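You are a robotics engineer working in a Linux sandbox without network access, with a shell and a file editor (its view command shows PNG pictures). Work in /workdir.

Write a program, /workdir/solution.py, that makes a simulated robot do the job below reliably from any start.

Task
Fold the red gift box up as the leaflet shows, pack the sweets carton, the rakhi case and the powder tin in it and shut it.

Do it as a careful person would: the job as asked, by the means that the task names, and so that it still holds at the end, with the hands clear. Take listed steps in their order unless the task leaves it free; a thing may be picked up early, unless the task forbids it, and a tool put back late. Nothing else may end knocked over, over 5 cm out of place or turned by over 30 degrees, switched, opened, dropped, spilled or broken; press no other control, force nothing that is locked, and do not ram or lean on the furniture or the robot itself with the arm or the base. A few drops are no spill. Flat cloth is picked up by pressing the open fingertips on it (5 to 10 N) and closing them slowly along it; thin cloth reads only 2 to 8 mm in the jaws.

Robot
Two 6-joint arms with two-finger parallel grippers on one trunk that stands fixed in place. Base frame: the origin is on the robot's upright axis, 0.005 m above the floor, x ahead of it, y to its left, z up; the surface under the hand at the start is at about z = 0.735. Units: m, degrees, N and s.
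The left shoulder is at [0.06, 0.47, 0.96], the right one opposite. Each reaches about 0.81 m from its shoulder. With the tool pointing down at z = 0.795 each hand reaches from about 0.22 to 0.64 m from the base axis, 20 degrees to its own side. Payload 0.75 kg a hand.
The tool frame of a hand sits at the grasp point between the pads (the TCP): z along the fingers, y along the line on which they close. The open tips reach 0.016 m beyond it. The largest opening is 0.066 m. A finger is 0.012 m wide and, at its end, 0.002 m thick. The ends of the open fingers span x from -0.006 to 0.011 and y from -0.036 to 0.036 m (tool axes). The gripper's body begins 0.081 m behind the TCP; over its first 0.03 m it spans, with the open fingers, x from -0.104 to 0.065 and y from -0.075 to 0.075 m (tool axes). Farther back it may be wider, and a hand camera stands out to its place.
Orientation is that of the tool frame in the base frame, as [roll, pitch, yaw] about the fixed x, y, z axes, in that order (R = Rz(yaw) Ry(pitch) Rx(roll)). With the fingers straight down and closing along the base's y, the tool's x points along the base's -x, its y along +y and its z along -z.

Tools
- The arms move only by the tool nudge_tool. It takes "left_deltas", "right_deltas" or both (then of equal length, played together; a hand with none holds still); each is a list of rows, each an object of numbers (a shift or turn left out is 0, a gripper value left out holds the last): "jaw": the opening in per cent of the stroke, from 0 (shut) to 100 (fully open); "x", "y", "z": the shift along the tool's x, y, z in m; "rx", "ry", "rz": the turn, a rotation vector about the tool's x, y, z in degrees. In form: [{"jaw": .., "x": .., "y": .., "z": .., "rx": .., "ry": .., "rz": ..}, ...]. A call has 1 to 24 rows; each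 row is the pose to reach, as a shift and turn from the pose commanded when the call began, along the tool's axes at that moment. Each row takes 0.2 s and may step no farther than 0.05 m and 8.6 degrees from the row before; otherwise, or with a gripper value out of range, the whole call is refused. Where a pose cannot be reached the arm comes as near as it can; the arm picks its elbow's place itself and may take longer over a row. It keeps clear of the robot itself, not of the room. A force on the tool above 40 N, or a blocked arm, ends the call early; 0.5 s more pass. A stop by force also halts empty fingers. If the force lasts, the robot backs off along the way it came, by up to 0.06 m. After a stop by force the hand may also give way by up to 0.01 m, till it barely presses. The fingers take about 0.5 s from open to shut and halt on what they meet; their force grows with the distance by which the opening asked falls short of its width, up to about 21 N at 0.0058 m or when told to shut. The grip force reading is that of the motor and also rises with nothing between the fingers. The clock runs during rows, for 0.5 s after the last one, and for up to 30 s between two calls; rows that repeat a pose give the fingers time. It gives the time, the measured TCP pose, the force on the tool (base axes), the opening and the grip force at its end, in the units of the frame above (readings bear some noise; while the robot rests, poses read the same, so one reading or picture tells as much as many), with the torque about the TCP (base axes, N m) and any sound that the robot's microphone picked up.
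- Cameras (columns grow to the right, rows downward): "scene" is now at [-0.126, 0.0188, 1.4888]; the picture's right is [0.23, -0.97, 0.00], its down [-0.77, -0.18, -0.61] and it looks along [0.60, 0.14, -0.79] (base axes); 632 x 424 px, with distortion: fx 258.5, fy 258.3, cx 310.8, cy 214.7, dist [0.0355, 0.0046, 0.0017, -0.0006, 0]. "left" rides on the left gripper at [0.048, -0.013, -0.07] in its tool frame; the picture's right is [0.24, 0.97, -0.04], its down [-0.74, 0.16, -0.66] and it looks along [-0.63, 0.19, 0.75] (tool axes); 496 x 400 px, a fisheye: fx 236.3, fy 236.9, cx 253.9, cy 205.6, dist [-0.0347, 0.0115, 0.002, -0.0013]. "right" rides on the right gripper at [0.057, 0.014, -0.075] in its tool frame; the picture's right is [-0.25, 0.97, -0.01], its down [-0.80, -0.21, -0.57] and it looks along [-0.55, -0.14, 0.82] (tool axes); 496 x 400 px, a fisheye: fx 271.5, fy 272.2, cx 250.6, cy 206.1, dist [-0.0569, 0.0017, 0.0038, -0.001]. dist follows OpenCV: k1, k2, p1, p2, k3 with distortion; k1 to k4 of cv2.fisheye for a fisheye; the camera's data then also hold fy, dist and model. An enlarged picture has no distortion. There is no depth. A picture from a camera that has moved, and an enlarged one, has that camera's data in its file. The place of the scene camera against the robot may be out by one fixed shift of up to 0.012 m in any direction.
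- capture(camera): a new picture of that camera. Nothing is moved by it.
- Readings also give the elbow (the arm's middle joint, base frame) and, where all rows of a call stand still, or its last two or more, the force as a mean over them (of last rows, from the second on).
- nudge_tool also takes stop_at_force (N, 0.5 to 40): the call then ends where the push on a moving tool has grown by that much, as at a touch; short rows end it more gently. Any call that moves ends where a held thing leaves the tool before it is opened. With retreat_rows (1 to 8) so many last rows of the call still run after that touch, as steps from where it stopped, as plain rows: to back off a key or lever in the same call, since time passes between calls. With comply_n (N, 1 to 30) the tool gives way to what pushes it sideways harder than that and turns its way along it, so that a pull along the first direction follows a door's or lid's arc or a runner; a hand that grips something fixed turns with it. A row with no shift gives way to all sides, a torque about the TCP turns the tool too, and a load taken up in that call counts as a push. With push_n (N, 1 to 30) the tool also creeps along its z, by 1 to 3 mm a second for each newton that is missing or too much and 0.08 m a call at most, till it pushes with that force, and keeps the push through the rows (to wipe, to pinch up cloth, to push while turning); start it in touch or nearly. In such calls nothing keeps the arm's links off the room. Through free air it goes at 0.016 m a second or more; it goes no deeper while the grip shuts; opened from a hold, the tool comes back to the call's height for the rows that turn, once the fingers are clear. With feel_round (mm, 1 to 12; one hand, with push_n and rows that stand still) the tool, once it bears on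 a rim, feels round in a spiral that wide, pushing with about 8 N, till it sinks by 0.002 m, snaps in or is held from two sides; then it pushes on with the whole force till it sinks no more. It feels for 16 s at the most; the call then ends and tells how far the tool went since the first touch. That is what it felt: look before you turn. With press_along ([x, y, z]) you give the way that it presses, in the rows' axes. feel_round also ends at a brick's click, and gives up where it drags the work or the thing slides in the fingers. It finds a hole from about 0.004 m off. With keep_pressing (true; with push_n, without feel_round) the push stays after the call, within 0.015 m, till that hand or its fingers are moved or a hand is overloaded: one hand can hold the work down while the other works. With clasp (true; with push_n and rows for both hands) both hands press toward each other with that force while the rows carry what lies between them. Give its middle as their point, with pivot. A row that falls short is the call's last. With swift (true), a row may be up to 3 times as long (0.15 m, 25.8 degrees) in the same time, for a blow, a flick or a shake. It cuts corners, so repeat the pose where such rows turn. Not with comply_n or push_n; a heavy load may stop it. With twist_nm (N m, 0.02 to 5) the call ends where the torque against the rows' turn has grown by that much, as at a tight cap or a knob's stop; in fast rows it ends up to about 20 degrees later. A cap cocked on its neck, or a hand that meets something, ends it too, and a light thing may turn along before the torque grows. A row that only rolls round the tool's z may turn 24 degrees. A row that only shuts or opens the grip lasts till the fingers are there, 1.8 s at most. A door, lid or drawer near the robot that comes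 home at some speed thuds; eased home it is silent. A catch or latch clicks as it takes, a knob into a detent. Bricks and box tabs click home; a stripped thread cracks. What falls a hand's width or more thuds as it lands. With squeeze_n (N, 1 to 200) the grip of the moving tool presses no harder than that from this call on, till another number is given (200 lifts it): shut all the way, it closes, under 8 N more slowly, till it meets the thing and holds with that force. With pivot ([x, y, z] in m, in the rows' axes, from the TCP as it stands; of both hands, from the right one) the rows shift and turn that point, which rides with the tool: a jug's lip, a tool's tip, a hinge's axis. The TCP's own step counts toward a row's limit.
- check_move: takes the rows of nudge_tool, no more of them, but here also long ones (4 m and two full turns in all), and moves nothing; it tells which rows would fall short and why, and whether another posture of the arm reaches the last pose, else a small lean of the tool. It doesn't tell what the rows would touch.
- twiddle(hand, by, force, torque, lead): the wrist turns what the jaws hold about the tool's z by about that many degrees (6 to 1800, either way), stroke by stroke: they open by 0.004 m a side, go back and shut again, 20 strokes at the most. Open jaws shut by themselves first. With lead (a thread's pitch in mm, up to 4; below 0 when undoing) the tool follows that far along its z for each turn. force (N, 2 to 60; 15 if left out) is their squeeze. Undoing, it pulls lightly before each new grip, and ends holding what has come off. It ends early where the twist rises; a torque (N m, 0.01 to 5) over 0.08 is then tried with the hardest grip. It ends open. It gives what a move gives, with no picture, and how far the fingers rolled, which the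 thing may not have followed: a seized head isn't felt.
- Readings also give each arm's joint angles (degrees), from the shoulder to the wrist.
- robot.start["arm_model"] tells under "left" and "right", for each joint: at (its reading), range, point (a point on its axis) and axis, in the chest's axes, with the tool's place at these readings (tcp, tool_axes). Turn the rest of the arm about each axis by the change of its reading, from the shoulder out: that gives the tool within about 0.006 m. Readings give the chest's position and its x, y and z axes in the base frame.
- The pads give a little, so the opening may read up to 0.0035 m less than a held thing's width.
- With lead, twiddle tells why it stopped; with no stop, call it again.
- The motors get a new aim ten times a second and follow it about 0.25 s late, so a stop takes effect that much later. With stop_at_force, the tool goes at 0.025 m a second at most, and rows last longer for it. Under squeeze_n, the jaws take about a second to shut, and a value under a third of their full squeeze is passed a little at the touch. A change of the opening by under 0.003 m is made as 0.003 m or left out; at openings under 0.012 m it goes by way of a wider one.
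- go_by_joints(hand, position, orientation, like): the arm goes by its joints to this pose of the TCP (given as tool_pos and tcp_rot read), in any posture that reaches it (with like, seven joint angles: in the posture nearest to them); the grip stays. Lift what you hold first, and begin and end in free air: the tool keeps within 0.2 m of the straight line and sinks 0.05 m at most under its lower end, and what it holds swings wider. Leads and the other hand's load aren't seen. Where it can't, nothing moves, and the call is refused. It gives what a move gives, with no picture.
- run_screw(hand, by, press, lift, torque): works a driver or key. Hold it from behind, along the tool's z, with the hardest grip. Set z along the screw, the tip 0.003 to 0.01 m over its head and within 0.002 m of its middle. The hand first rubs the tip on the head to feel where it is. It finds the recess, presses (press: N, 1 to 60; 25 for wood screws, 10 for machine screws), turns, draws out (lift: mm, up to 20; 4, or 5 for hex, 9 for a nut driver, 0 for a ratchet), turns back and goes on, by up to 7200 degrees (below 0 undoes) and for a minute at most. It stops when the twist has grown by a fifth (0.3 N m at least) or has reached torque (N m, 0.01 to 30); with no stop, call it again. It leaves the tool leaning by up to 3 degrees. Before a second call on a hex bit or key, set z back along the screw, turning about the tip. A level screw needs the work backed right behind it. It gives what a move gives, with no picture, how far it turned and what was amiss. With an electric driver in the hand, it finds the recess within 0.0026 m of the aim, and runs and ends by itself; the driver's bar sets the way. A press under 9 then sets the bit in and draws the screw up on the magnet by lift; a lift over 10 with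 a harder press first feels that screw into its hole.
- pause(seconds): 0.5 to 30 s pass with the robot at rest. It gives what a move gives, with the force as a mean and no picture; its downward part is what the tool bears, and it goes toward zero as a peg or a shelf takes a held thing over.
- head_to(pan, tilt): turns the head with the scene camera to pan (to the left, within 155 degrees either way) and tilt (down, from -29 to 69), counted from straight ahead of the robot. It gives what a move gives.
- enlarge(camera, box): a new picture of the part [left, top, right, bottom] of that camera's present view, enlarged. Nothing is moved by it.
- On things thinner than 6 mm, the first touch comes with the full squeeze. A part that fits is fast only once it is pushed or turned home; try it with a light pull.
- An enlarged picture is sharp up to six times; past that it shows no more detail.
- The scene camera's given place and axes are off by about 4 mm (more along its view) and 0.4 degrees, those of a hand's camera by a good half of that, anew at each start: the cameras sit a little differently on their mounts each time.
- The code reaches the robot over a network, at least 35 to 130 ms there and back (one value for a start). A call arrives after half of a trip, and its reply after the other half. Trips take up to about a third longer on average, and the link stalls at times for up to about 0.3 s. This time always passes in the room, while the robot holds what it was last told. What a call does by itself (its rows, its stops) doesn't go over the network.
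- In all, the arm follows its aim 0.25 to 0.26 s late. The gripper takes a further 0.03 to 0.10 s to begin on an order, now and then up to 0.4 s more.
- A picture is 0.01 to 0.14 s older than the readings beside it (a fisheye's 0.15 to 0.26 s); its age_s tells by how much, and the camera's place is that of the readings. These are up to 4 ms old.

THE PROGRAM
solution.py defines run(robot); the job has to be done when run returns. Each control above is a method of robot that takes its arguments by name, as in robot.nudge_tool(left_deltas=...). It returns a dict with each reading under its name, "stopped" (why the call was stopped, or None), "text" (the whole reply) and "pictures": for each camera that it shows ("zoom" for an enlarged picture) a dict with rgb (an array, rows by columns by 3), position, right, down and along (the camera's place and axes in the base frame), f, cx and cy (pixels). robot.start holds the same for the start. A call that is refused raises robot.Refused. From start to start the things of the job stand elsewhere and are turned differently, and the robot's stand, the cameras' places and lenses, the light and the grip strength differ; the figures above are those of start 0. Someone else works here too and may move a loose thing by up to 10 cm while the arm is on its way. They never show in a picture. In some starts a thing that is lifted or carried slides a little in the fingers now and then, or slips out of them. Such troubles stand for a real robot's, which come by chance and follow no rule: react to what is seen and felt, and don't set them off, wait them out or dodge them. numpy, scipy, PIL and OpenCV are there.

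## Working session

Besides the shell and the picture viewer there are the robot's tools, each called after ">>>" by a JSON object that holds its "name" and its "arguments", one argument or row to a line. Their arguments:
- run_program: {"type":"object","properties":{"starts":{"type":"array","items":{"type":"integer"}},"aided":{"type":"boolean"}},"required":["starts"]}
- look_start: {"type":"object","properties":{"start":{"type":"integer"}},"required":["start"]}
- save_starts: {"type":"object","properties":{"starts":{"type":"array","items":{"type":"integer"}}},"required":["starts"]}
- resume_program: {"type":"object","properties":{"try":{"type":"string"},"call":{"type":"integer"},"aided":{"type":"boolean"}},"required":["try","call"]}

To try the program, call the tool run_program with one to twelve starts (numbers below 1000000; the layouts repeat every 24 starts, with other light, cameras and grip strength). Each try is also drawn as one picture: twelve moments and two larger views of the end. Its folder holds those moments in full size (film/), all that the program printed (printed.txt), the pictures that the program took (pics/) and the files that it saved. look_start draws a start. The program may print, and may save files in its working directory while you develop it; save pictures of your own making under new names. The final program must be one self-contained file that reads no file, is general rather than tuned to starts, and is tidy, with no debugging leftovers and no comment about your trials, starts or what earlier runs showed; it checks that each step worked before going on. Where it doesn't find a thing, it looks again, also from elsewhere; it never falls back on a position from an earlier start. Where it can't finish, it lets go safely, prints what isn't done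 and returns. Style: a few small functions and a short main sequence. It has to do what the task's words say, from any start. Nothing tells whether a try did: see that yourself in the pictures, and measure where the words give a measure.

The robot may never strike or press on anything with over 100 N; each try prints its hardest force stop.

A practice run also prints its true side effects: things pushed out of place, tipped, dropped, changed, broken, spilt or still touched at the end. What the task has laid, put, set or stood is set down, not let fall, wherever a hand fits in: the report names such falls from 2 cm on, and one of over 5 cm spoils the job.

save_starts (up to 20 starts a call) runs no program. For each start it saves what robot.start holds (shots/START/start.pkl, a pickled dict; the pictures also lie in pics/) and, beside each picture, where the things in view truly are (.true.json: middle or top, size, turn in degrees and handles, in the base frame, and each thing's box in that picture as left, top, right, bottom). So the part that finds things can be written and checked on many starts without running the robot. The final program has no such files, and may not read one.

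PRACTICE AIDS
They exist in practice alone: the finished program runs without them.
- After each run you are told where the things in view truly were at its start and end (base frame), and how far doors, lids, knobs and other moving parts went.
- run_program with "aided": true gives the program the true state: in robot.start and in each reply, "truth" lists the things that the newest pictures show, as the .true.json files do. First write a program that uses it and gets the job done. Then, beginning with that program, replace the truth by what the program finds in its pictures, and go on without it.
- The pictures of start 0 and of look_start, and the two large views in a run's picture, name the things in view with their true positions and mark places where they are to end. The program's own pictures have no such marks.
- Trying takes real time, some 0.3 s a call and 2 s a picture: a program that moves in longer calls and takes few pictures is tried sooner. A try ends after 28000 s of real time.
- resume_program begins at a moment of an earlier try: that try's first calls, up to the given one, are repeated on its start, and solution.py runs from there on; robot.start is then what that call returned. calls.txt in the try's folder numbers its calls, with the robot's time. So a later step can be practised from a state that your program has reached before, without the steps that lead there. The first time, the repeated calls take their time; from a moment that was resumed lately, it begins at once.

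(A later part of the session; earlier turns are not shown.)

```bash
cd /workdir && cat src/a_geom.py src/b_vision.py
```

```text
"""Fold the red gift box, pack three gifts in it and shut it.

Lengths are in millimetres and angles in degrees, except where the robot is called.
Box frame: origin on the table under the middle of the box's floor, y toward the front wall, z up.
A hand's pose is that of the point between its fingertips.
"""
from collections import namedtuple
from contextlib import suppress
from functools import partial
from itertools import product

import cv2
import numpy as np
from numpy.linalg import inv, norm
from scipy.optimize import minimize
from scipy.spatial.transform import Rotation

# ---------------------------------------------------------------- geometry

X, Y, Z = np.eye(3)
DOWN = np.diag([-1.0, 1.0, -1.0])


def rot(vector):
    return cv2.Rodrigues(np.radians(np.asarray(vector, float)))[0]


def rotvec(R):
    return Rotation.from_matrix(R[:3, :3]).as_rotvec(degrees=True)


def pose(p=(0, 0, 0), R=np.eye(3)):
    T = np.eye(4)
    T[:3, :3], T[:3, 3] = R, p
    return T


def offset(six):
    return pose(six[:3], rot(six[3:]))


def about(point, vector):
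    R = rot(vector)
    return pose(point - R @ point, R)


def apply(T, points):
    return np.asarray(points, float) @ T[:3, :3].T + T[:3, 3]


def unit(v):
    return v / (norm(v, axis=-1, keepdims=True) + 1e-12)


def blend(A, B, t):
    return pose(A[:3, 3] + t * (B - A)[:3, 3], A[:3, :3] @ rot(t * rotvec(A[:3, :3].T @ B[:3, :3])))


def wrap(angle, period=360):
    return (angle + period / 2) % period - period / 2


class Block:
    """A cuboid that stands on its frame's origin."""

    def __init__(self, frame, size):
        self.frame, self.size = frame, np.array(size, float)

    def footprint(self):
        return apply(self.frame, list(product((-0.5, 0.5), (-0.5, 0.5), [0])) * self.size)

    def distance(self, points, axes=3):
        """Signed distance from points; with two axes, that from its footprint."""
        gaps = (abs((points - self.frame[:3, 3]) @ self.frame[:3, :3] - Z * self.size / 2) - self.size / 2)[..., :axes]
        return norm(np.maximum(gaps, 0), axis=-1) + np.minimum(gaps.max(-1), 0)


# ---------------------------------------------------------------- the arms

HANDS = ("left", "right")
SHOULDER = {"left": np.array([60.0, 470, 960]), "right": np.array([60.0, -470, 960])}
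UPPER_ARM, FOREARM, ELBOW_BEND = 305.9, 300.0, 11.23
WRIST_TO_TIP, TCP_TO_TIP = np.array([2.6, 0, 215.7]), np.array([2.6, 0, 16.0])


def chain(hand, q):
    """Fingertip pose, elbow, wrist and joint axes at the joint angles q."""
    waist = rot(Z * q[0])
    elbow = SHOULDER[hand] + UPPER_ARM * waist @ rot(Y * (q[1] + ELBOW_BEND))[:, 2]
    forearm = waist @ rot(Y * (q[1] + q[2])) @ rot(Z * q[3])
    wrist = elbow + FOREARM * forearm[:, 2]
    R = forearm @ rot(Y * q[4]) @ rot(Z * q[5])
    axes = np.array([Z, waist[:, 1], waist[:, 1], forearm[:, 2], forearm[:, 1], R[:, 2]])
    return pose(wrist + R @ WRIST_TO_TIP, R), elbow, wrist, axes


def joints(hand, T):
    """Joint angles for a fingertip pose, elbow up and wrist bent down; the arm stretches toward one too far off."""
    d = T[:3, 3] - T[:3, :3] @ WRIST_TO_TIP - SHOULDER[hand]
    reach = min(norm(d), UPPER_ARM + FOREARM - 0.01)
    waist, slope = np.degrees([np.arctan2(d[1], d[0]), np.arccos(d[2] / norm(d))])
    upper, fore = (np.degrees(np.arccos((a * a + reach * reach - b * b) / (2 * a * reach)))
                   for a, b in ((UPPER_ARM, FOREARM), (FOREARM, UPPER_ARM)))
    M = (rot(Z * waist) @ rot(Y * (slope + fore))).T @ T[:3, :3]
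    wrist = np.degrees([np.arctan2(M[1, 2], M[0, 2]), np.arccos(min(M[2, 2], 1)), np.arctan2(M[2, 1], -M[2, 0])])
    return np.array([waist, slope - upper - ELBOW_BEND, upper + fore + ELBOW_BEND, *wrist])


def sag_and_friction(hand, q, push=(0, 0, 0)):
    """How far each joint gives under the arm's weight and the fingertips' push, and how far it trails its command."""
    T, elbow, wrist, axes = chain(hand, q)
    gripper = 0.1 * T[:3, 2] + 0.007 * T[:3, 0]
    forearm = gripper + 1.75e-3 * (wrist - elbow)
    arm = forearm + 3.04e-3 * (elbow - SHOULDER[hand])
    load = (np.cross(Z, [arm, arm, forearm, gripper, gripper, gripper]) * axes).sum(1)
    torque = np.cross(axes, T[:3, 3] - np.array([SHOULDER[hand]] * 2 + [elbow] + [wrist] * 3)) @ push / 1000
    sag = load * [0, 1.02, 0.98, 4.18, 1.58, 0] - torque * [0.25, 0.19, 0.2, 0.45, 0.45, 1.0]
    return sag, [0.12, 0.19, 0.42, 0.12, 0.17, 0.13] + abs(sag) * [0, 0.59, 0, 0.39, 0, 0]


def hand_balls():
    """Balls (x, y, z, radius, side of the jaw) that fill a shut hand, in the axes of its fingertips."""
    finger = [(0, 0.7 * r, -2.7 * r, r) for r in (2, 3, 4.5)]
    finger += [(s * x, y, z, r) for s in (-1, 1) for x, y, z, r in
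               ((4, 1, -3, 1.7), (5, 2, -8, 2.7), (6, 4, -15, 4), (7, 6, -23, 5.5), (9, 8.5, -33, 7.5),
                (11, 12, -46, 10), (16, 14.5, -61, 12), (16, 16, -77, 13))]
    balls = [(x, side * y, z, r, side) for side in (-1, 1) for x, y, z, r in finger]
    balls += [(0, y, -108, 26, 0) for y in (-58, -30, 0, 30, 58)]
    balls += [(0, 0, z, 38, 0) for z in (-145, -180, -215)]
    return np.array(balls + [(50, 0, -95, 25, 0), (-85, 0, -137, 34, 0), (-50, 0, -143, 22, 0)], float)


HAND_BALLS = hand_balls()


def arm_balls(hand, q, opening):
    """Centres and radii of balls that fill an arm."""
    T, elbow, wrist, _ = chain(hand, q)
    links = np.r_[np.linspace(wrist, elbow, 9)[1:], np.linspace(elbow, SHOULDER[hand], 7)[1:], [SHOULDER[hand] - 90 * Z]]
    return (np.r_[apply(T, HAND_BALLS[:, :3] + HAND_BALLS[:, 4:] * Y * opening / 2), links],
            np.r_[HAND_BALLS[:, 3], [36] * 5, [55] * 3, [45] * 6, 100])


# ---------------------------------------------------------------- the box

CARD = 1.5


def box_panels():
    """name: (parent, outline in the flat blank); an outline's first edge is the crease to its parent."""
    def strip(y0, y1, w0, w1):
        return [(-w0, y0), (w0, y0), (w1, y1), (-w1, y1)]

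    panels = {"floor": (None, strip(-74.5, 74.5, 91, 91)),
              "front": ("floor", strip(74.5, 126.5, 91, 91)),
              "rim": ("front", strip(126.5, 131.4, 88.6, 88.6)),
              "inner": ("rim", strip(131.4, 182.3, 88.6, 85.9)),
              "back": ("floor", strip(-74.5, -126.5, 91, 91)),
              "lid": ("back", strip(-126.5, -269, 87.3, 87.3)),
              "flap": ("lid", strip(-269, -313.3, 83.2, 71.5))}
    for side, s in (("far", 1), ("near", -1)):
        for name, parent, outline in (
                ("side", "floor", [(91, -72.3), (91, 72.3), (142.9, 72.3), (142.9, -72.3)]),
                ("front ear", side + " side", [(92.5, 72.3), (141.5, 72.3), (141.5, 112), (131.4, 132.2), (92.5, 132.2)]),
                ("back ear", side + " side", [(92.5, -72.3), (141.5, -72.3), (141.5, -109.2), (131.6, -129.1), (92.5, -129.1)]),
                ("wing", "lid", [(87.3, -264), (87.3, -129.5), (97, -133), (106.4, -139.4), (120.6, -157.5), (132.4, -181),
                                 (132.4, -246.5)])):
            panels[f"{side} {name}"] = (parent, [(s * x, y) for x, y in outline])
    return {name: (parent, anticlockwise(np.c_[outline, [CARD / 2] * len(outline)]))
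            for name, (parent, outline) in panels.items()}


def anticlockwise(corners):
    turning = np.cross(corners[1] - corners[0], corners[2] - corners[1])[2]
    return corners if turning > 0 else np.roll(corners[::-1], 2, axis=0)


PANELS = box_panels()
CREASES = list(PANELS)[1:]


def panel_frames(box, angles):
    """For each panel, the motion that takes it from the flat blank to its place."""
    frames = {"floor": box}
    for name in CREASES:
        parent, corners = PANELS[name]
        frames[name] = frames[parent] @ about(corners[0], unit(corners[1] - corners[0]) * angles.get(name, 0))
    return frames


def edge_points(step=4.0):
    """Points along all panels' edges: place, direction and number of the panel."""
    rows = [(*(a + unit(b - a) * t), *unit(b - a), k)
            for k, (_, corners) in enumerate(PANELS.values())
            for a, b in zip(corners, np.roll(corners, -1, axis=0)) for t in np.arange(3, norm(b - a) - 2, step)]
    rows = np.array(rows)
    return rows[:, :3], rows[:, 3:6], rows[:, 6].astype(int)


EDGE_AT, EDGE_ALONG, EDGE_PANEL = edge_points()


def cast(frames, origin, rays):
    """Distance to the first panel along each ray and that panel's number (-1 for none)."""
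    depth, hit = np.full(len(rays), np.inf), np.full(len(rays), -1)
    for k, (name, (_, corners)) in enumerate(PANELS.items()):
        back = inv(frames[name])
        o, d = apply(back, origin), rays @ back[:3, :3].T
        t = (CARD / 2 - o[2]) / (d[:, 2] + 1e-12)
        inward = np.cross(Z, unit(np.roll(corners, -1, axis=0) - corners))
        inside = ((o + t[:, None] * d) @ inward.T > (corners * inward).sum(1) - 0.8).all(1)
        first = inside & (t > 0) & (t < depth)
        depth[first], hit[first] = t[first], k
    return depth, hit


# ---------------------------------------------------------------- seeing

DECK_EDGE, DECK_TOP = 186.0, 833.0
SEEN = 0.5


class View:
    """A picture with its camera and the arms' readings."""

    def __init__(self, camera, picture, q, openings):
        self.camera, self.data, self.q, self.openings = camera, picture, dict(q), dict(openings)
        self.rgb = cv2.GaussianBlur(picture["rgb"].astype(np.float32), (0, 0), 0.7)
        self.red = np.clip(0.55 * np.percentile(redness(self.rgb), 98), 0.2, 0.3)
        u, _, vt = np.linalg.svd(np.array([picture["right"], picture["down"], picture["along"]]).T)
        self.mount = pose(1000 * np.array(picture["position"]), u @ vt)
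        if camera in HANDS:
            self.mount = inv(chain(camera, q[camera])[0]) @ self.mount

    def pixels(self, points):
        """Where points, given in the camera's axes, show."""
        x, y, z = np.moveaxis(points, -1, 0)
        model, k = self.data.get("model"), self.data.get("dist")
        if model == "fisheye":
            r = np.hypot(x, y) + 1e-9
            t = np.minimum(np.arctan2(r, z), 1.6)
            s = t * (1 + k[0] * t ** 2 + k[1] * t ** 4 + k[2] * t ** 6 + k[3] * t ** 8) / r
            a, b = x * s, y * s
        else:
            a, b = x / np.maximum(z, 1e-3), y / np.maximum(z, 1e-3)
            if model:
                r = a * a + b * b
                s = 1 + k[0] * r + k[1] * r * r + k[4] * r ** 3
                a, b = a * s + 2 * k[2] * a * b + k[3] * (r + 2 * a * a), b * s + k[2] * (r + 2 * b * b) + 2 * k[3] * a * b
        return np.stack([self.data["f"] * a + self.data["cx"], self.data.get("fy", self.data["f"]) * b + self.data["cy"]], -1)

    def colours(self, pixels):
        return cv2.remap(self.rgb, pixels.astype(np.float32), None, cv2.INTER_LINEAR)


def redness(rgb):
    return (rgb[..., 0] - rgb[..., 1]) / (rgb[..., 0] + rgb[..., 1] + 10)


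STATE = ["x", "y", "z", "pitch", "roll", "yaw"] + CREASES
BOX, FOLDS = slice(0, 6), slice(6, 20)
ERRORS = {"scene": slice(20, 26), "left": slice(26, 44), "right": slice(44, 62)}


def box_pose(x):
    """The box may be pitched up on its front edge or rolled up on its far edge."""
    return pose(x[:3], rot(Z * x[5])) @ about(75 * Y, -X * x[3]) @ about(91 * X, Y * x[4])


def true_tip(x, hand, q):
    errors = x[ERRORS[hand]]
    return arm_base(x, hand) @ chain(hand, q + errors[12:])[0]


def arm_base(x, hand):
    return pose(SHOULDER[hand]) @ offset(x[ERRORS[hand]][6:12]) @ pose(-SHOULDER[hand])


def camera_pose(x, view):
    T = view.mount @ offset(x[ERRORS[view.camera]][:6])
    return true_tip(x, view.camera, view.q[view.camera]) @ T if view.camera in HANDS else T


def colours_at(x, view, points):
    return view.colours(view.pixels(apply(inv(camera_pose(x, view)), points)))


def grid(xs, ys, z=0.0):
    return np.stack(np.broadcast_arrays(np.asarray(xs, float)[:, None], ys, z), -1)


def edges_in_space(x):
    frames = panel_frames(box_pose(x), dict(zip(CREASES, x[FOLDS])))
    T = np.array(list(frames.values()))[EDGE_PANEL]
    return np.einsum("nij,nj->ni", T[:, :3, :3], EDGE_AT) + T[:, :3, 3], T[:, :3, :3], frames


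def unhidden(x, view, points):
    """Which points the robot itself doesn't hide from a camera."""
    camera = camera_pose(x, view)
    eye = camera[:3, 3]
    rays, depth = unit(points - eye), norm(points - eye, axis=1)
    free = rays @ camera[:3, 2] > 0.55
    for hand in HANDS:
        centres, radii = arm_balls(hand, joints(hand, true_tip(x, hand, view.q[hand])), view.openings[hand])
        along, distance = rays @ (centres - eye).T, norm(centres - eye, axis=1)
        radii = radii + 1 + 0.012 * distance
        free &= ~((distance ** 2 - along ** 2 < radii ** 2) & (along > 0) & (along < depth[:, None]) & (distance > 1.3 * radii)).any(1)
    if view.camera == "scene":
        free &= eye[0] + rays[:, 0] * (DECK_TOP - eye[2]) / rays[:, 2] > DECK_EDGE + 8
    return free


def edge_motion(x, view, free):
    """Pixels of all edge points and how they move with the free parts of the state."""
    points, back = edges_in_space(x)[0], inv(camera_pose(x, view))
    pixels = view.pixels(apply(back, points))
    J = np.zeros((len(points), 2, len(x)))
    for i in np.r_[BOX, FOLDS, ERRORS[view.camera]]:
        if free[i]:
            moved = x + 0.01 * (np.arange(len(x)) == i)
            seen = apply(back, edges_in_space(moved)[0]) if i < FOLDS.stop else apply(inv(camera_pose(moved, view)), points)
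            J[:, :, i] = (view.pixels(seen) - pixels) / 0.01
    return J


def visible_edges(x, view):
    """Edge points that should show: number, pixel, outward normal, and whether no card lies behind them."""
    points, axes, frames = edges_in_space(x)
    camera = camera_pose(x, view)
    eye, back = camera[:3, 3], inv(camera)
    rays, depth = unit(points - eye), norm(points - eye, axis=1)
    along, face = np.einsum("nij,nj->ni", axes, EDGE_ALONG), axes[:, :, 2]
    out = unit(np.cross(along, rays)) * np.sign((rays * face).sum(1))[:, None]
    aside = out * (1.2 + 2.5 * depth / view.data["f"])[:, None]
    behind_depth, behind = cast(frames, eye, unit(points + aside - eye))
    faces = np.array([T[:3, 2] for T in frames.values()])
    distinct = (behind < 0) | (abs((faces[behind] * face).sum(1)) < 0.85) & (behind_depth > depth - 15)
    index = np.flatnonzero(distinct & (cast(frames, eye, rays)[0] > depth - 4) & unhidden(x, view, points))
    points = (points + face * CARD / 2 * np.sign((out * face).sum(1))[:, None])[index]
    pixels = view.pixels(apply(back, points))
    normal = unit(view.pixels(apply(back, points + 0.1 * along[index])) - pixels)[:, ::-1] * [1, -1]
    normal *= np.sign(((view.pixels(apply(back, points + 0.1 * out[index])) - pixels) * normal).sum(1))[:, None]
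    inside = ((pixels > 3) & (pixels < np.array(view.rgb.shape[1::-1]) - 4)).all(1)
    return index[inside], pixels[inside], normal[inside], behind[index][inside] < 0


def edge_strength(view, pixels, normal, outline, reach):
    """How much each place along the normals looks like an edge of the card; 1 is just enough."""
    steps = np.arange(-reach - 3, reach + 3.01, 0.5)
    rgb = view.colours(pixels[:, None] + normal[:, None] * steps[:, None])
    red, light = redness(rgb), np.log(rgb.sum(2) + 30)
    against_table = (red[:, 4:-8] - red[:, 8:-4]) / 0.05
    against_card = abs(light[:, 4:-8] - light[:, 8:-4]) / 0.06 * (red[:, 12:] > view.red)
    strength = np.where(outline[:, None], against_table, against_card)
    return steps[6:-6], strength * (red[:, 3:-9] > view.red) * (rgb[:, 12:].max(2) > 25)


def find_edges(x, view, reach):
    """Edge points found within reach pixels of their expected place: number, normal and distance."""
    index, pixels, normal, outline = visible_edges(x, view)
    if not len(index):
        return index, normal, np.zeros(0), index
    steps, strength = edge_strength(view, pixels, normal, outline, reach)
    peak = (strength[:, 1:-1] >= strength[:, :-2]) & (strength[:, 1:-1] >= strength[:, 2:]) & (strength[:, 1:-1] > 1)
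    k = (peak * np.minimum(strength, 3 + 0.1 * strength)[:, 1:-1] / (1 + (steps[1:-1] / reach) ** 2)).argmax(1) + 1
    a, b, c = (strength[np.arange(len(k)), k + i] for i in (-1, 0, 1))
    found = peak.any(1)
    return index[found], normal[found], (steps[k] + 0.25 * (a - c) / np.minimum(a - 2 * b + c, -1e-6))[found], index


def evidence(x, views):
    """How well the views bear a state out: edges that show count for it, edges that are missing against it."""
    return sum(len(found) - 0.45 * len(expected) for found, _, _, expected in (find_edges(x, view, 4) for view in views))


def locate(x, view, turns, reach):
    """The state with the box moved and turned to where its silhouette best covers red."""
    eye, half, cell = camera_pose(x, view)[:3, 3], 380, 4
    steps = np.arange(-half - reach, half + reach, cell)
    red = np.clip(redness(colours_at(x, view, x[:3] + grid(steps, steps))), 0.1, 0.4)
    matches = []
    for turn in turns:
        mask = np.zeros((2 * half // cell,) * 2, np.float32)
        for name, T in panel_frames(box_pose(x) @ pose(R=rot(Z * turn)), dict(zip(CREASES, x[FOLDS]))).items():
            rays = apply(T, PANELS[name][1]) - eye
            shadow = eye + rays * (x[2] - eye[2]) / rays[:, 2:] - x[:3]
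            cv2.fillConvexPoly(mask, np.round((shadow[:, 1::-1] + half) / cell).astype(np.int32), 1)
        band = cv2.dilate(mask, np.ones((11, 11))) - mask
        _, score, _, (j, i) = cv2.minMaxLoc(cv2.matchTemplate(red, mask / mask.sum() - band / band.sum(), cv2.TM_CCORR))
        matches.append((score, i * cell - reach, j * cell - reach, turn))
    moved = x.copy()
    moved[[0, 1, 5]] += max(matches)[1:]
    return moved


class Belief:
    """Mean and covariance of the box's pose, its creases' angles and the errors of the cameras and the arms."""

    def __init__(self):
        arm = [2, 2, 2, 0.25, 0.25, 0.25, 3, 3, 3, 0.4, 0.4, 0.4, 0.5, 0.6, 0.6, 3, 2.5, 3]
        self.x = np.r_[450, 0, 735, np.zeros(59)]
        self.cov = np.diag(np.square([30, 30, 10, 0.01, 0.01, 5] + [0.01] * 14 + [7, 7, 8, 0.4, 0.4, 0.4] + arm + arm))

    @property
    def box(self):
        return pose(self.x[:3], rot(Z * self.x[5]))

    @property
    def frames(self):
        return panel_frames(box_pose(self.x), self.angles)

    @property
    def angles(self):
        return dict(zip(CREASES, self.x[FOLDS]))

    def expect(self, name, angle, spread):
        i = STATE.index(name)
        self.x[i], self.cov[i], self.cov[:, i] = angle, 0, 0
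        self.cov[i, i] = spread ** 2

    def loosen(self, shift, turn, hands=()):
        self.cov[[0, 1, 5], [0, 1, 5]] += np.square([shift, shift, turn])
        for hand in hands:
            i = np.r_[ERRORS[hand]][6:]
            self.cov[i, i] += np.square([0.3] * 3 + [0.02] * 3 + [0.05, 0.05, 0.05, 0.15, 0.15, 0.15])

    def fit(self, views, reaches, start=None):
        """The state that best explains the views, its covariance, and the share of expected edges that were found."""
        x = (self.x if start is None else start).copy()
        prior, free = inv(self.cov), np.diag(self.cov) > 0.011 ** 2
        motions = [edge_motion(x, view, free) for view in views]
        for reach in reaches:
            found = [find_edges(x, view, reach) for view in views]
            J = np.concatenate([np.einsum("nk,nkp->np", f[1], motion[f[0]]) for f, motion in zip(found, motions)])
            miss, step = np.concatenate([f[2] for f in found]), np.zeros(len(x))
            for scale in np.maximum(0.5, reach * np.array([0.6, 0.4, 0.25, 0.15, 0.15])):
                weight = 1 / (1 + ((miss - J @ step) / scale) ** 2) ** 2 / (3 * scale) ** 2
                information = prior + J.T @ (J * weight[:, None])
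                step = np.linalg.solve(information, prior @ (self.x - x) + J.T @ (weight * miss))
            x += step
            if abs(step).max() > 3:
                motions = [edge_motion(x, view, free) for view in views]
        return x, inv(information), (abs(miss - J @ step) < 1.2).sum() / (sum(len(f[3]) for f in found) + 5)

    def update(self, views, doubts=()):
        """Take in new views, trying every angle for the creases in doubt; returns the share of edges found."""
        start = self.fit(views[:1], (30, 15, 8, 4))[0]
        x, cov, share = self.fit(views, (24, 16, 10, 5, 3, 2), start)
        for name in doubts:
            i = STATE.index(name)
            best = max((np.r_[x[:i], angle, x[i + 1:]] for angle in [x[i], *range(-3, 130, 3)]), key=lambda y: evidence(y, views))
            if abs(best[i] - x[i]) > 4 and evidence(best, views) > evidence(x, views) + 3:
                self.expect(name, best[i], 3)
                x, cov, share = self.fit(views, (8, 5, 3, 2), best)
        if share > SEEN:
            self.x, self.cov = x, cov
        return share
```

```bash
cd /workdir && cat src/b_wares.py src/c_motion.py src/d_survey.py
```

```text
# A kind of thing is known by the outline of its top, inside which a weighted sum of red, green and blue is the higher.
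Kind = namedtuple("Kind", "sizes height symmetry tint cell enough")
GIFTS = {"sweets carton": Kind([(103, 49), (110, 52), (117, 55)], 20, 180, (0, 1, -1), 2, 0.6),
         "rakhi case": Kind([(52, 52), (57, 57)], 18, 90, (-1, 0.7, 0.3), 2, 0.6),
         "powder tin": Kind([(45, 45), (49, 49)], 19, 0, (-0.3, 0, 1), 2, 0.8)}
BOARD = Kind(list(product((266, 280, 294), (141, 151, 161))), 9, 180, (-1.5, -0.5, 2.4), 3, 0.45)
TIN_LABEL = 0.82
LEAFLET, LEAFLET_LEAN = np.array([120, 424, 400]), 30


def outline(kind, size):
    """Points round a top, or round the pale label on a round one, and their inward normals."""
    if not kind.symmetry:
        out = np.array([rot(Z * angle)[0] for angle in range(0, 360, 6)])
        return out * size[0] / 2 * TIN_LABEL, -out
    corners = np.array([(1, 1, 0), (-1, 1, 0), (-1, -1, 0), (1, -1, 0), (1, 1, 0)]) * [*size[:2], 0] / 2
    rows = np.array([(a + unit(b - a) * t, np.cross(Z, unit(b - a)))
                     for a, b in zip(corners, corners[1:]) for t in np.arange(2, norm(b - a) - 1, 2)])
    return rows[:, 0], rows[:, 1]


def match_outline(tint, cell, shapes, turns):
    """Where on a map one of some outlines best follows its steps: score, shift from the middle, turn and number of the outline."""
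    slope = np.nan_to_num(np.dstack(np.gradient(cv2.GaussianBlur(tint.astype(np.float32), (3, 3), 0))))
    slope /= norm(slope, axis=2, keepdims=True) + 5
    half = int(max(norm(points, axis=1).max() for points, _ in shapes) / cell) + 1
    matches = []
    for (k, (points, normals)), turn in product(enumerate(shapes), turns):
        template, R = np.zeros((2 * half + 1, 2 * half + 1, 2), np.float32), rot(Z * turn)[:2]
        np.add.at(template, tuple(np.round(R @ points.T / cell + half).astype(int)), normals @ R.T / len(points))
        _, score, _, (j, i) = cv2.minMaxLoc(cv2.matchTemplate(slope, template, cv2.TM_CCORR))
        matches.append((score, [(i + half - len(tint) // 2) * cell, (j + half - len(tint) // 2) * cell, 0], turn, k))
    return max(matches)


def map_points(centre, reach, cell):
    steps = np.arange(-(reach // cell), reach // cell + 1) * cell
    return centre + grid(steps, steps)


def spot(x, view, kind, foot, reach):
    """The likeliest place of a thing near a point of the surface that it stands on."""
    points = map_points(foot + Z * kind.height, reach + int(norm(kind.sizes[-1]) / 2), kind.cell)
    _, shift, turn, k = match_outline(colours_at(x, view, points) @ kind.tint, kind.cell,
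                                      [outline(kind, size) for size in kind.sizes], range(0, kind.symmetry or 1, 3))
    return Block(pose(foot + shift, rot(Z * turn)), [*kind.sizes[k], kind.height])


def refine(x, view, kind, block):
    """A block moved and scaled to fit a view, and the share of its outline that shows there."""
    points, normals = outline(kind, block.size)

    def changed(change):
        scale = 1 + change[3] / block.size[0]
        return Block(block.frame @ pose([*change[:2], 0], rot(Z * change[2] * bool(kind.symmetry))), block.size * [scale, scale, 1])

    def steps(change, gap):
        new = changed(change)
        rings = points * new.size / block.size + Z * kind.height + np.multiply.outer([gap, -gap], normals)
        return np.subtract(*colours_at(x, view, apply(new.frame, rings)) @ kind.tint)

    def misfit(change, gaps):
        return -sum((s / (abs(s) + 20)).mean() for s in (steps(change, gap) for gap in gaps)) + (change[3] / 30) ** 2

    change = np.zeros(4)
    for gaps in (4, 2), (2, 0.7):
        change = minimize(misfit, change, (gaps,), "Nelder-Mead",
                          options={"initial_simplex": change + gaps[1] * np.eye(5, 4), "xatol": 0.05, "fatol": 1e-3}).x
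    return changed(change), (steps(change, 1.5) > 10).mean()


def find_leaflet(x, view):
    """The leaflet, a pale board that stands behind the box, as a block that leans back from its foot; or None."""
    centre, cell = np.array([680, x[1], x[2]]), 3
    rgb = colours_at(x, view, map_points(centre, 450, cell))
    pale = 200 * rgb[..., 2] / (rgb.max(-1) + 1)
    pale[cv2.dilate(np.uint8(redness(rgb) > view.red), np.ones((3, 3))) > 0] = np.nan
    foot = grid([0], np.arange(-LEAFLET[1] / 2, LEAFLET[1] / 2, 2))[0]
    score, shift, turn, _ = match_outline(pale, cell, [(foot, foot * 0 + X)], np.arange(-45, 45, 1.5))
    frame = pose(centre + shift, rot(Z * turn) @ rot(Y * LEAFLET_LEAN)) @ pose(X * LEAFLET[0] / 2)
    return Block(frame, LEAFLET + 20 * Y) if score > 0.3 else None

# ---------------------------------------------------------------- moving

class Failed(Exception):
    """A step did not work."""


def require(condition, complaint):
    if not condition:
        raise Failed(complaint)


DECK = Block(pose([DECK_EDGE - 500, 0, 0]), [1000, 3000, DECK_TOP])
PLENTY = 25
FLIPS = np.eye(4), pose(R=rot(180 * Z))


def attitude(azimuth, lean, roll=0):
    """Fingers pointing down, leaning so that they point toward an azimuth, rolled about their length."""
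    return rot(Z * azimuth) @ rot(-Y * lean) @ rot(Z * roll) @ DOWN


def raised(T, height):
    return pose(Z * height) @ T


def bearing(v):
    return np.degrees(np.arctan2(v[1], v[0]))


def eased(hand, T):
    """A pose in free air, drawn in and turned about the fingertips as far as the joints need."""
    for _ in range(4):
        out = apply(T, -WRIST_TO_TIP) - SHOULDER[hand]
        T = pose(unit(out * [1, 1, 0]) * min(0, 590 - norm(out))) @ T
        q = joints(hand, T)
        T[:3, :3] = chain(hand, np.r_[q[:3], np.clip(q[3:], (-165, 16, -165), (165, 120, 165))])[0][:3, :3]
    return T


def shortfall(margins):
    return (np.maximum(PLENTY - np.asarray(margins), 0) ** 3).sum()


PARK = {"left": pose([250, 560, 1020], attitude(20, 0)), "right": pose([250, -600, 1020], attitude(-20, 0))}


class Rig:
    """The robot, with its arms' sag, friction and calibration errors made up for, and what it knows of the table."""

    def __init__(self, robot):
        self.robot, self.reply, self.belief = robot, robot.start, Belief()
        self.wide, self.table, self.blocks, self.heard = None, None, {}, ""
        self.command, self.aim, self.heading, self.push, self.bias = {}, {}, {}, {}, {}
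        for hand in HANDS:
            self.restart(hand, self.reading(hand))

    def restart(self, hand, command):
        self.command[hand], self.aim[hand] = command, self.q(hand)
        self.heading[hand], self.push[hand], self.bias[hand] = np.zeros(6), np.zeros(3), np.zeros(6)

    def reading(self, hand):
        R = Rotation.from_euler("xyz", self.reply[hand + "_tcp_rot"], degrees=True).as_matrix()
        return pose(1000 * np.array(self.reply[hand + "_tool_pos"]), R) @ pose(TCP_TO_TIP)

    def q(self, hand):
        return joints(hand, self.reading(hand))

    def tip(self, hand):
        return true_tip(self.belief.x, hand, self.q(hand))

    def aimed(self, hand):
        return true_tip(self.belief.x, hand, self.aim[hand])

    def opening(self, hand):
        return 1000 * self.reply[hand + "_grip_width"]

    def solve(self, hand, T):
        return joints(hand, inv(arm_base(self.belief.x, hand)) @ T) - self.belief.x[ERRORS[hand]][12:]

    def view(self, camera, window=None):
        reply = self.robot.enlarge(camera=camera, box=window) if window else self.robot.capture(camera=camera)
        picture = reply["pictures"]["zoom" if window else camera]
        return View(camera, picture, {h: self.q(h) for h in HANDS}, {h: self.opening(h) for h in HANDS})

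    def close_up(self, point, half):
        """An enlarged picture from the head around a point."""
        u, v = self.wide.pixels(apply(inv(camera_pose(self.belief.x, self.wide)), point))
        height, width = self.wide.rgb.shape[:2]
        u, v = int(np.clip(u, 1.5 * half, width - 1.5 * half)), int(np.clip(v, half, height - half))
        return self.view("scene", [u - 3 * half // 2, v - half, u + 3 * half // 2, v + half])

    def overview(self):
        return self.close_up(apply(self.belief.box, (0, -55, 25)), 64)

    def look(self, *hands, doubts=(), shift=4):
        """Update the belief from the head and some hands, searching for the box if need be; returns how far it has moved."""
        belief, before = self.belief, self.belief.box
        views = [self.overview()] + [self.view(hand) for hand in hands]
        belief.loosen(shift, shift / 2, hands)
        if belief.update(views, doubts) <= SEEN:
            belief.x = locate(belief.x, self.view("scene"), range(-45, 46, 3), 160)
            belief.loosen(10, 4)
            require(belief.update([self.overview()] + views[1:], doubts) > SEEN, "the box doesn't look as it should")
        return norm(apply(belief.box, PANELS["floor"][1]) - apply(before, PANELS["floor"][1]), axis=1).max()

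    def other_arm(self, hand, poses=()):
        """Balls that fill the arm which is not this hand's, where it is and at some poses to come."""
        other = HANDS[hand == "left"]
        balls = [arm_balls(other, joints(other, T), self.opening(other)) for T in [self.aimed(other), *poses]]
        return [np.concatenate(part) for part in zip(*balls)]

    def margins(self, hand, T, opening=66, other=None):
        """The margins that a pose leaves to the joints' ends, the deck, the table, the things on it and the other arm."""
        q = joints(hand, T)
        centres, radii = (part[:-7] for part in arm_balls(hand, q, opening))
        bulky = radii > 20
        margins = [(q[2] - 32) * 1.5, (68 - q[1]) * 5, (170 - q[2]) * 3, min(q[4] - 14, 122 - q[4]) * 2, 166 - abs(q[[3, 5]]).max(),
                   3 * (605 - norm(apply(T, -WRIST_TO_TIP) - SHOULDER[hand])), (centres[:, 2] - radii)[bulky].min() - self.belief.x[2] - 5,
                   (DECK.distance(centres) - radii).min()]
        margins += [(block.distance(centres[bulky]) - radii[bulky]).min() for block in self.blocks.values()]
        if other:
            margins.append((norm(centres[:, None] - other[0], axis=2) - radii[:, None] - other[1]).min() - 8)
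        return margins

    def cramp(self, hand, poses, opening=66, other=None):
        return shortfall(np.min([self.margins(hand, T, opening, other) for T in poses], axis=0))

    def on_table(self, points):
        """How far points lie, at the least, inside the ground that is known to be table."""
        return min(cv2.pointPolygonTest(self.table, (float(x), float(y)), True) for x, y, _ in points)

    def wait(self, seconds):
        self.reply = self.robot.pause(seconds=seconds)

    def command_for(self, hand, q, push, heading):
        """The pose to command so that the joints, coming with a heading, rest at q while the fingertips push."""
        sag, friction = sag_and_friction(hand, q, push)
        return chain(hand, q - sag + friction * heading + self.bias[hand])[0]

    def stages(self, hand, path, step, jaws):
        """A path, with an opening at each pose, cut into short steps; the hand stays the way round that it is."""
        stages = [(self.aimed(hand), self.opening(hand))]
        for T, jaw in zip(path, jaws):
            start, opening = stages[-1]
            T = max((T @ flip for flip in FLIPS), key=lambda P: np.vdot(start[:3, :3], P[:3, :3]))
            n = max(norm((T - start)[:3, 3]) / step, norm(rotvec(inv(start) @ T)) / min(7, 1.2 * step),
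                    abs(self.solve(hand, T) - self.solve(hand, start)).max() / 10)
            stages += [(blend(start, T, t), opening + t * (jaw - opening)) for t in np.linspace(0, 1, int(n - 1e-6) + 2)[1:]]
        return stages[1:]

    def rows(self, hand, path, step, jaw=None, push=(0, 0, 0)):
        """The commands that take the fingertips along a path and then push with a force.

        jaw is the opening to take at once, or a list of openings to pass through, one for each pose."""
        stages = [(T, opening if np.ndim(jaw) else jaw, self.push[hand] if norm(push) else push)
                  for T, opening in self.stages(hand, path, step, jaw if np.ndim(jaw) else [0] * len(path))]
        commands = [(self.command[hand], None)]
        for T, opening, force in stages + [(*stages[-1][:2], push)] * (not np.allclose(stages[-1][2], push)):
            before, q = (self.aim[hand], self.push[hand]), self.solve(hand, T)
            strain = sag_and_friction(hand, q, before[1])[0] - sag_and_friction(hand, q, force)[0]
            heading = np.clip(self.heading[hand] + (q - before[0] + strain) / 0.06, -1, 1)
            if step < 10 and norm((self.command_for(hand, *before, heading) - commands[-1][0])[:3, 3]) > 4:
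                commands.append((self.command_for(hand, *before, heading), None))
            commands.append((self.command_for(hand, q, force, heading), opening))
            self.aim[hand], self.push[hand], self.heading[hand] = q, np.array(force, float), heading
        rows = []
        for (A, _), (B, opening) in zip(commands, commands[1:]):
            n = int(max(norm((B - A)[:3, 3]) / 46, norm(rotvec(inv(A) @ B)) / 8.3)) + 1
            rows += [(blend(A, B, (i + 1) / n), opening) for i in range(n)]
        return rows

    def send(self, hand, rows, **options):
        while rows:
            shifts = [inv(self.command[hand] @ pose(-TCP_TO_TIP)) @ T @ pose(-TCP_TO_TIP) for T, _ in rows[:24]]
            n = np.argmax([norm(rotvec(D)) > 100 for D in shifts] + [True])
            self.reply = self.robot.nudge_tool(**{hand + "_deltas": [delta(D, jaw) for D, (_, jaw) in zip(shifts[:n], rows)]}, **options)
            self.command[hand], rows = rows[n - 1][0], rows[n:]
            self.heard += "".join(line for line in self.reply["text"].splitlines() if "heard" in line)
            if self.reply["stopped"] or "out of reach" in self.reply["text"]:
                self.restart(hand, self.command_for(hand, self.q(hand), np.zeros(3), 0))
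                raise Failed(self.reply["stopped"] or f"the {hand} arm fell short")

    def move(self, hand, *path, step=25.0, jaw=None, squeeze=25, push=(0, 0, 0), rest=0):
        rows = self.rows(hand, path, step, jaw, push)
        self.send(hand, rows + rows[-1:] * rest, **({} if jaw is None else {"squeeze_n": squeeze}))

    def grip(self, hand, opening, squeeze=25):
        """Open or shut the jaws where they are; returns the opening."""
        self.send(hand, [(self.command[hand], opening)] * 3, squeeze_n=squeeze)
        return self.opening(hand)

    def clear_height(self):
        """Above this height the fingertips pass over the box and the gifts."""
        return max(edges_in_space(self.belief.x)[0][:, 2].max() + 35, self.belief.x[2] + 75)

    def across(self, hand, start, end, step=1000):
        """Poses along a straight line, turning the way that the joints allow."""
        first, last = (joints(hand, eased(hand, T)) for T in (start, end))
        n = int(max(abs(last - first).max() / 30, norm((end - start)[:3, 3]) / step))
        return [eased(hand, pose((start + t * (end - start))[:3, 3], chain(hand, first + t * (last - first))[0][:3, :3]))
                for t in np.linspace(0, 1, n + 2)]

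    def travel(self, hand, T, **options):
        """Go up, across and down to a pose."""
        start, end = (raised(P, max(0, self.clear_height() - P[2, 3])) for P in (self.aimed(hand), T))
        self.move(hand, *self.across(hand, start, end), T, step=40, **options)

    def settle(self, hand, within=0.7):
        """In free air, correct the command until the fingertips are where they should be."""
        goal = self.aimed(hand)
        for _ in range(3):
            if norm((self.tip(hand) - goal)[:3, 3]) < within:
                break
            friction = sag_and_friction(hand, self.q(hand))[1]
            lead = self.aim[hand] - self.q(hand) + friction * self.heading[hand]
            self.heading[hand] = np.clip(lead / friction, -1, 1)
            self.bias[hand] += lead - friction * self.heading[hand]
            self.aim[hand] = self.q(hand)
            self.move(hand, goal, step=9)

    def withdraw(self, hand, distance=50):
        self.move(hand, self.aimed(hand) @ pose(-distance * Z), rest=1)

    def park(self, hand):
        if norm((self.aimed(hand) - PARK[hand])[:3, 3]) > 60:
            self.travel(hand, PARK[hand])

    def home(self, hand):
        """Go by the joints to the parking place, which also makes the commanded pose known."""
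        T = PARK[hand]
        self.reply = self.robot.go_by_joints(hand=hand, position=(apply(T, -TCP_TO_TIP) / 1000).tolist(),
                                             orientation=Rotation.from_matrix(T[:3, :3]).as_euler("xyz", degrees=True).tolist(),
                                             like=np.insert(joints(hand, T), 2, 0).tolist())
        self.restart(hand, T)


def delta(D, jaw):
    row = dict(zip(("x", "y", "z", "rx", "ry", "rz"), map(float, [*D[:3, 3] / 1000, *rotvec(D)])))
    return row if jaw is None else row | {"jaw": float(np.clip(jaw / 0.66, 0, 100))}


def let_go(rig):
    """Open the jaws a little, draw both hands back and park them."""
    for hand in HANDS:
        for _ in range(3):
            with suppress(Failed, rig.robot.Refused):
                if norm((rig.aimed(hand) - PARK[hand])[:3, 3]) > 60:
                    rig.grip(hand, rig.opening(hand) + 10 * (rig.opening(hand) > 0.4))
                    rig.withdraw(hand, 40)
                    rig.park(hand)
                rig.home(hand)
                break



# ---------------------------------------------------------------- getting to know the table

LOOKOUTS = {"right": [((0, -60, 150), 0, 0, -45), ((20, 30, 90), 0, 0, -125), ((0, -30, 70), 80, 30, -165), ((20, -150, 80), 0, 0, -20),
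                      ((0, -200, 110), 60, 45, -80), ((-30, -30, 70), -90, 30, 150), ((0, 20, 70), 0, 0, 125), ((0, -60, 60), 0, 25, 0)],
            "left": [((-20, 140, 150), 0, 15, 40), ((0, 80, 90), 0, 25, 0), ((-50, 100, 90), -45, 45, 40), ((-30, 120, 100), 0, 15, 110),
                     ((-30, 100, 90), 50, 35, 10), ((-30, 120, 100), 0, 15, -100), ((-50, 100, 100), -20, 45, -80)]}


def find_blank(rig):
    """Park the arms and find the flat blank and the leaflet from the head."""
    for hand in HANDS:
        rig.home(hand)
    for pan in (-5, -30, 20):
        rig.reply, rig.belief = rig.robot.head_to(pan=pan, tilt=54), Belief()
        rig.wide = rig.view("scene")
        rig.belief.x = locate(rig.belief.x, rig.wide, range(-180, 180, 4), 500)
        if rig.belief.update([rig.overview()]) > SEEN and (leaflet := find_leaflet(rig.belief.x, rig.wide)):
            rig.blocks = {"leaflet": leaflet}
            return
    raise Failed("the flat box and its leaflet aren't in sight")


def lookout(rig, hand, point, turn, lean, roll):
    """A pose over the blank, drawn toward the arm's own ground as far as need be."""
    point = apply(rig.belief.box, point)
    inward = unit((SHOULDER[hand] - point) * [1, 1, 0])
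    poses = [pose(point + inward * nearer + X * aside, attitude(bearing(-inward) + turn, lean, roll * share))
             for nearer, aside, share in product(range(0, 200, 30), (0, 40, -40), (1, 0.8))]
    return min(poses, key=lambda T: rig.cramp(hand, [T]) + 30 * norm(T[:3, 3] - point))


def calibrate(rig, hand):
    """Learn an arm's errors from its camera's pictures of the box."""
    belief, views = rig.belief, []
    x = belief.x
    for place in LOOKOUTS[hand]:
        rig.travel(hand, lookout(rig, hand, *place), jaw=66, rest=2)
        views.append(rig.view(hand))
        x, cov, share = belief.fit(views, (40, 30, 20, 10, 5, 3, 2)[min(len(views), 3) - 1:], x)
    rig.park(hand)
    _, _, miss, expected = find_edges(belief.x, rig.overview(), 3)
    require((abs(miss) < 1).sum() > SEEN * len(expected), "the box was moved")
    require(share > SEEN, f"the {hand} hand's camera doesn't see the box")
    belief.x, belief.cov = x, cov


def ground(rig, point, name):
    """The point under another at which a gift would stand: on the table, the board or another gift."""
    tops = [block.frame[2, 3] + block.size[2] for other, block in rig.blocks.items()
            if other not in (name, "leaflet") and block.distance(point, 2) < 0]
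    return np.array([*point[:2], max(tops, default=rig.belief.x[2])])


def sight(rig, name, view, point, reach):
    """Search a view for a gift around a point and note its place; returns whether it is there."""
    block = spot(rig.belief.x, view, GIFTS[name], point, reach)
    foot = ground(rig, block.frame[:3, 3], name) if "board" in rig.blocks else point
    if abs(foot[2] - point[2]) > 2:
        block = spot(rig.belief.x, view, GIFTS[name], foot, 30)
    block, share = refine(rig.belief.x, view, GIFTS[name], block)
    if share > GIFTS[name].enough:
        rig.blocks[name] = block
    return share > GIFTS[name].enough


def find_gift(rig, name):
    """Whether the head finds a gift: where it was, else where it seems to be, else anywhere on the table."""
    def places():
        for hand in HANDS:
            rig.park(hand)
            if name in rig.blocks:
                yield rig.blocks[name].frame[:3, 3]
        middle = np.array([450, 0, rig.belief.x[2] + BOARD.height])
        yield spot(rig.belief.x, rig.view("scene"), GIFTS[name], middle, 450).frame[:3, 3]
        for point in middle + grid((-100, 120), (120, -120, 360, -360)).reshape(-1, 3):
            yield spot(rig.belief.x, rig.close_up(point, 60), GIFTS[name], point, 130).frame[:3, 3]

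    return any(sight(rig, name, rig.close_up(point, 36), point, 40) for point in places())


def survey(rig):
    """Find the box, calibrate the right arm on it, and find the other things; between them all there is table."""
    find_blank(rig)
    calibrate(rig, "right")
    x = rig.belief.x
    for name in GIFTS:
        require(find_gift(rig, name), f"the {name} isn't in sight")
    middle = np.mean([rig.blocks[name].frame[:3, 3] for name in GIFTS], axis=0) - Z * BOARD.height
    view = rig.close_up(middle, 64)
    board, share = refine(x, view, BOARD, spot(x, view, BOARD, middle, 90))
    require(share > BOARD.enough, "the board under the gifts isn't in sight")
    rig.blocks |= {"board": board, "leaflet": find_leaflet(x, rig.wide) or rig.blocks["leaflet"]}
    points = np.r_[edges_in_space(x)[0], board.footprint(), rig.blocks["leaflet"].footprint()]
    rig.table = cv2.convexHull(np.float32(points[:, :2]))
```

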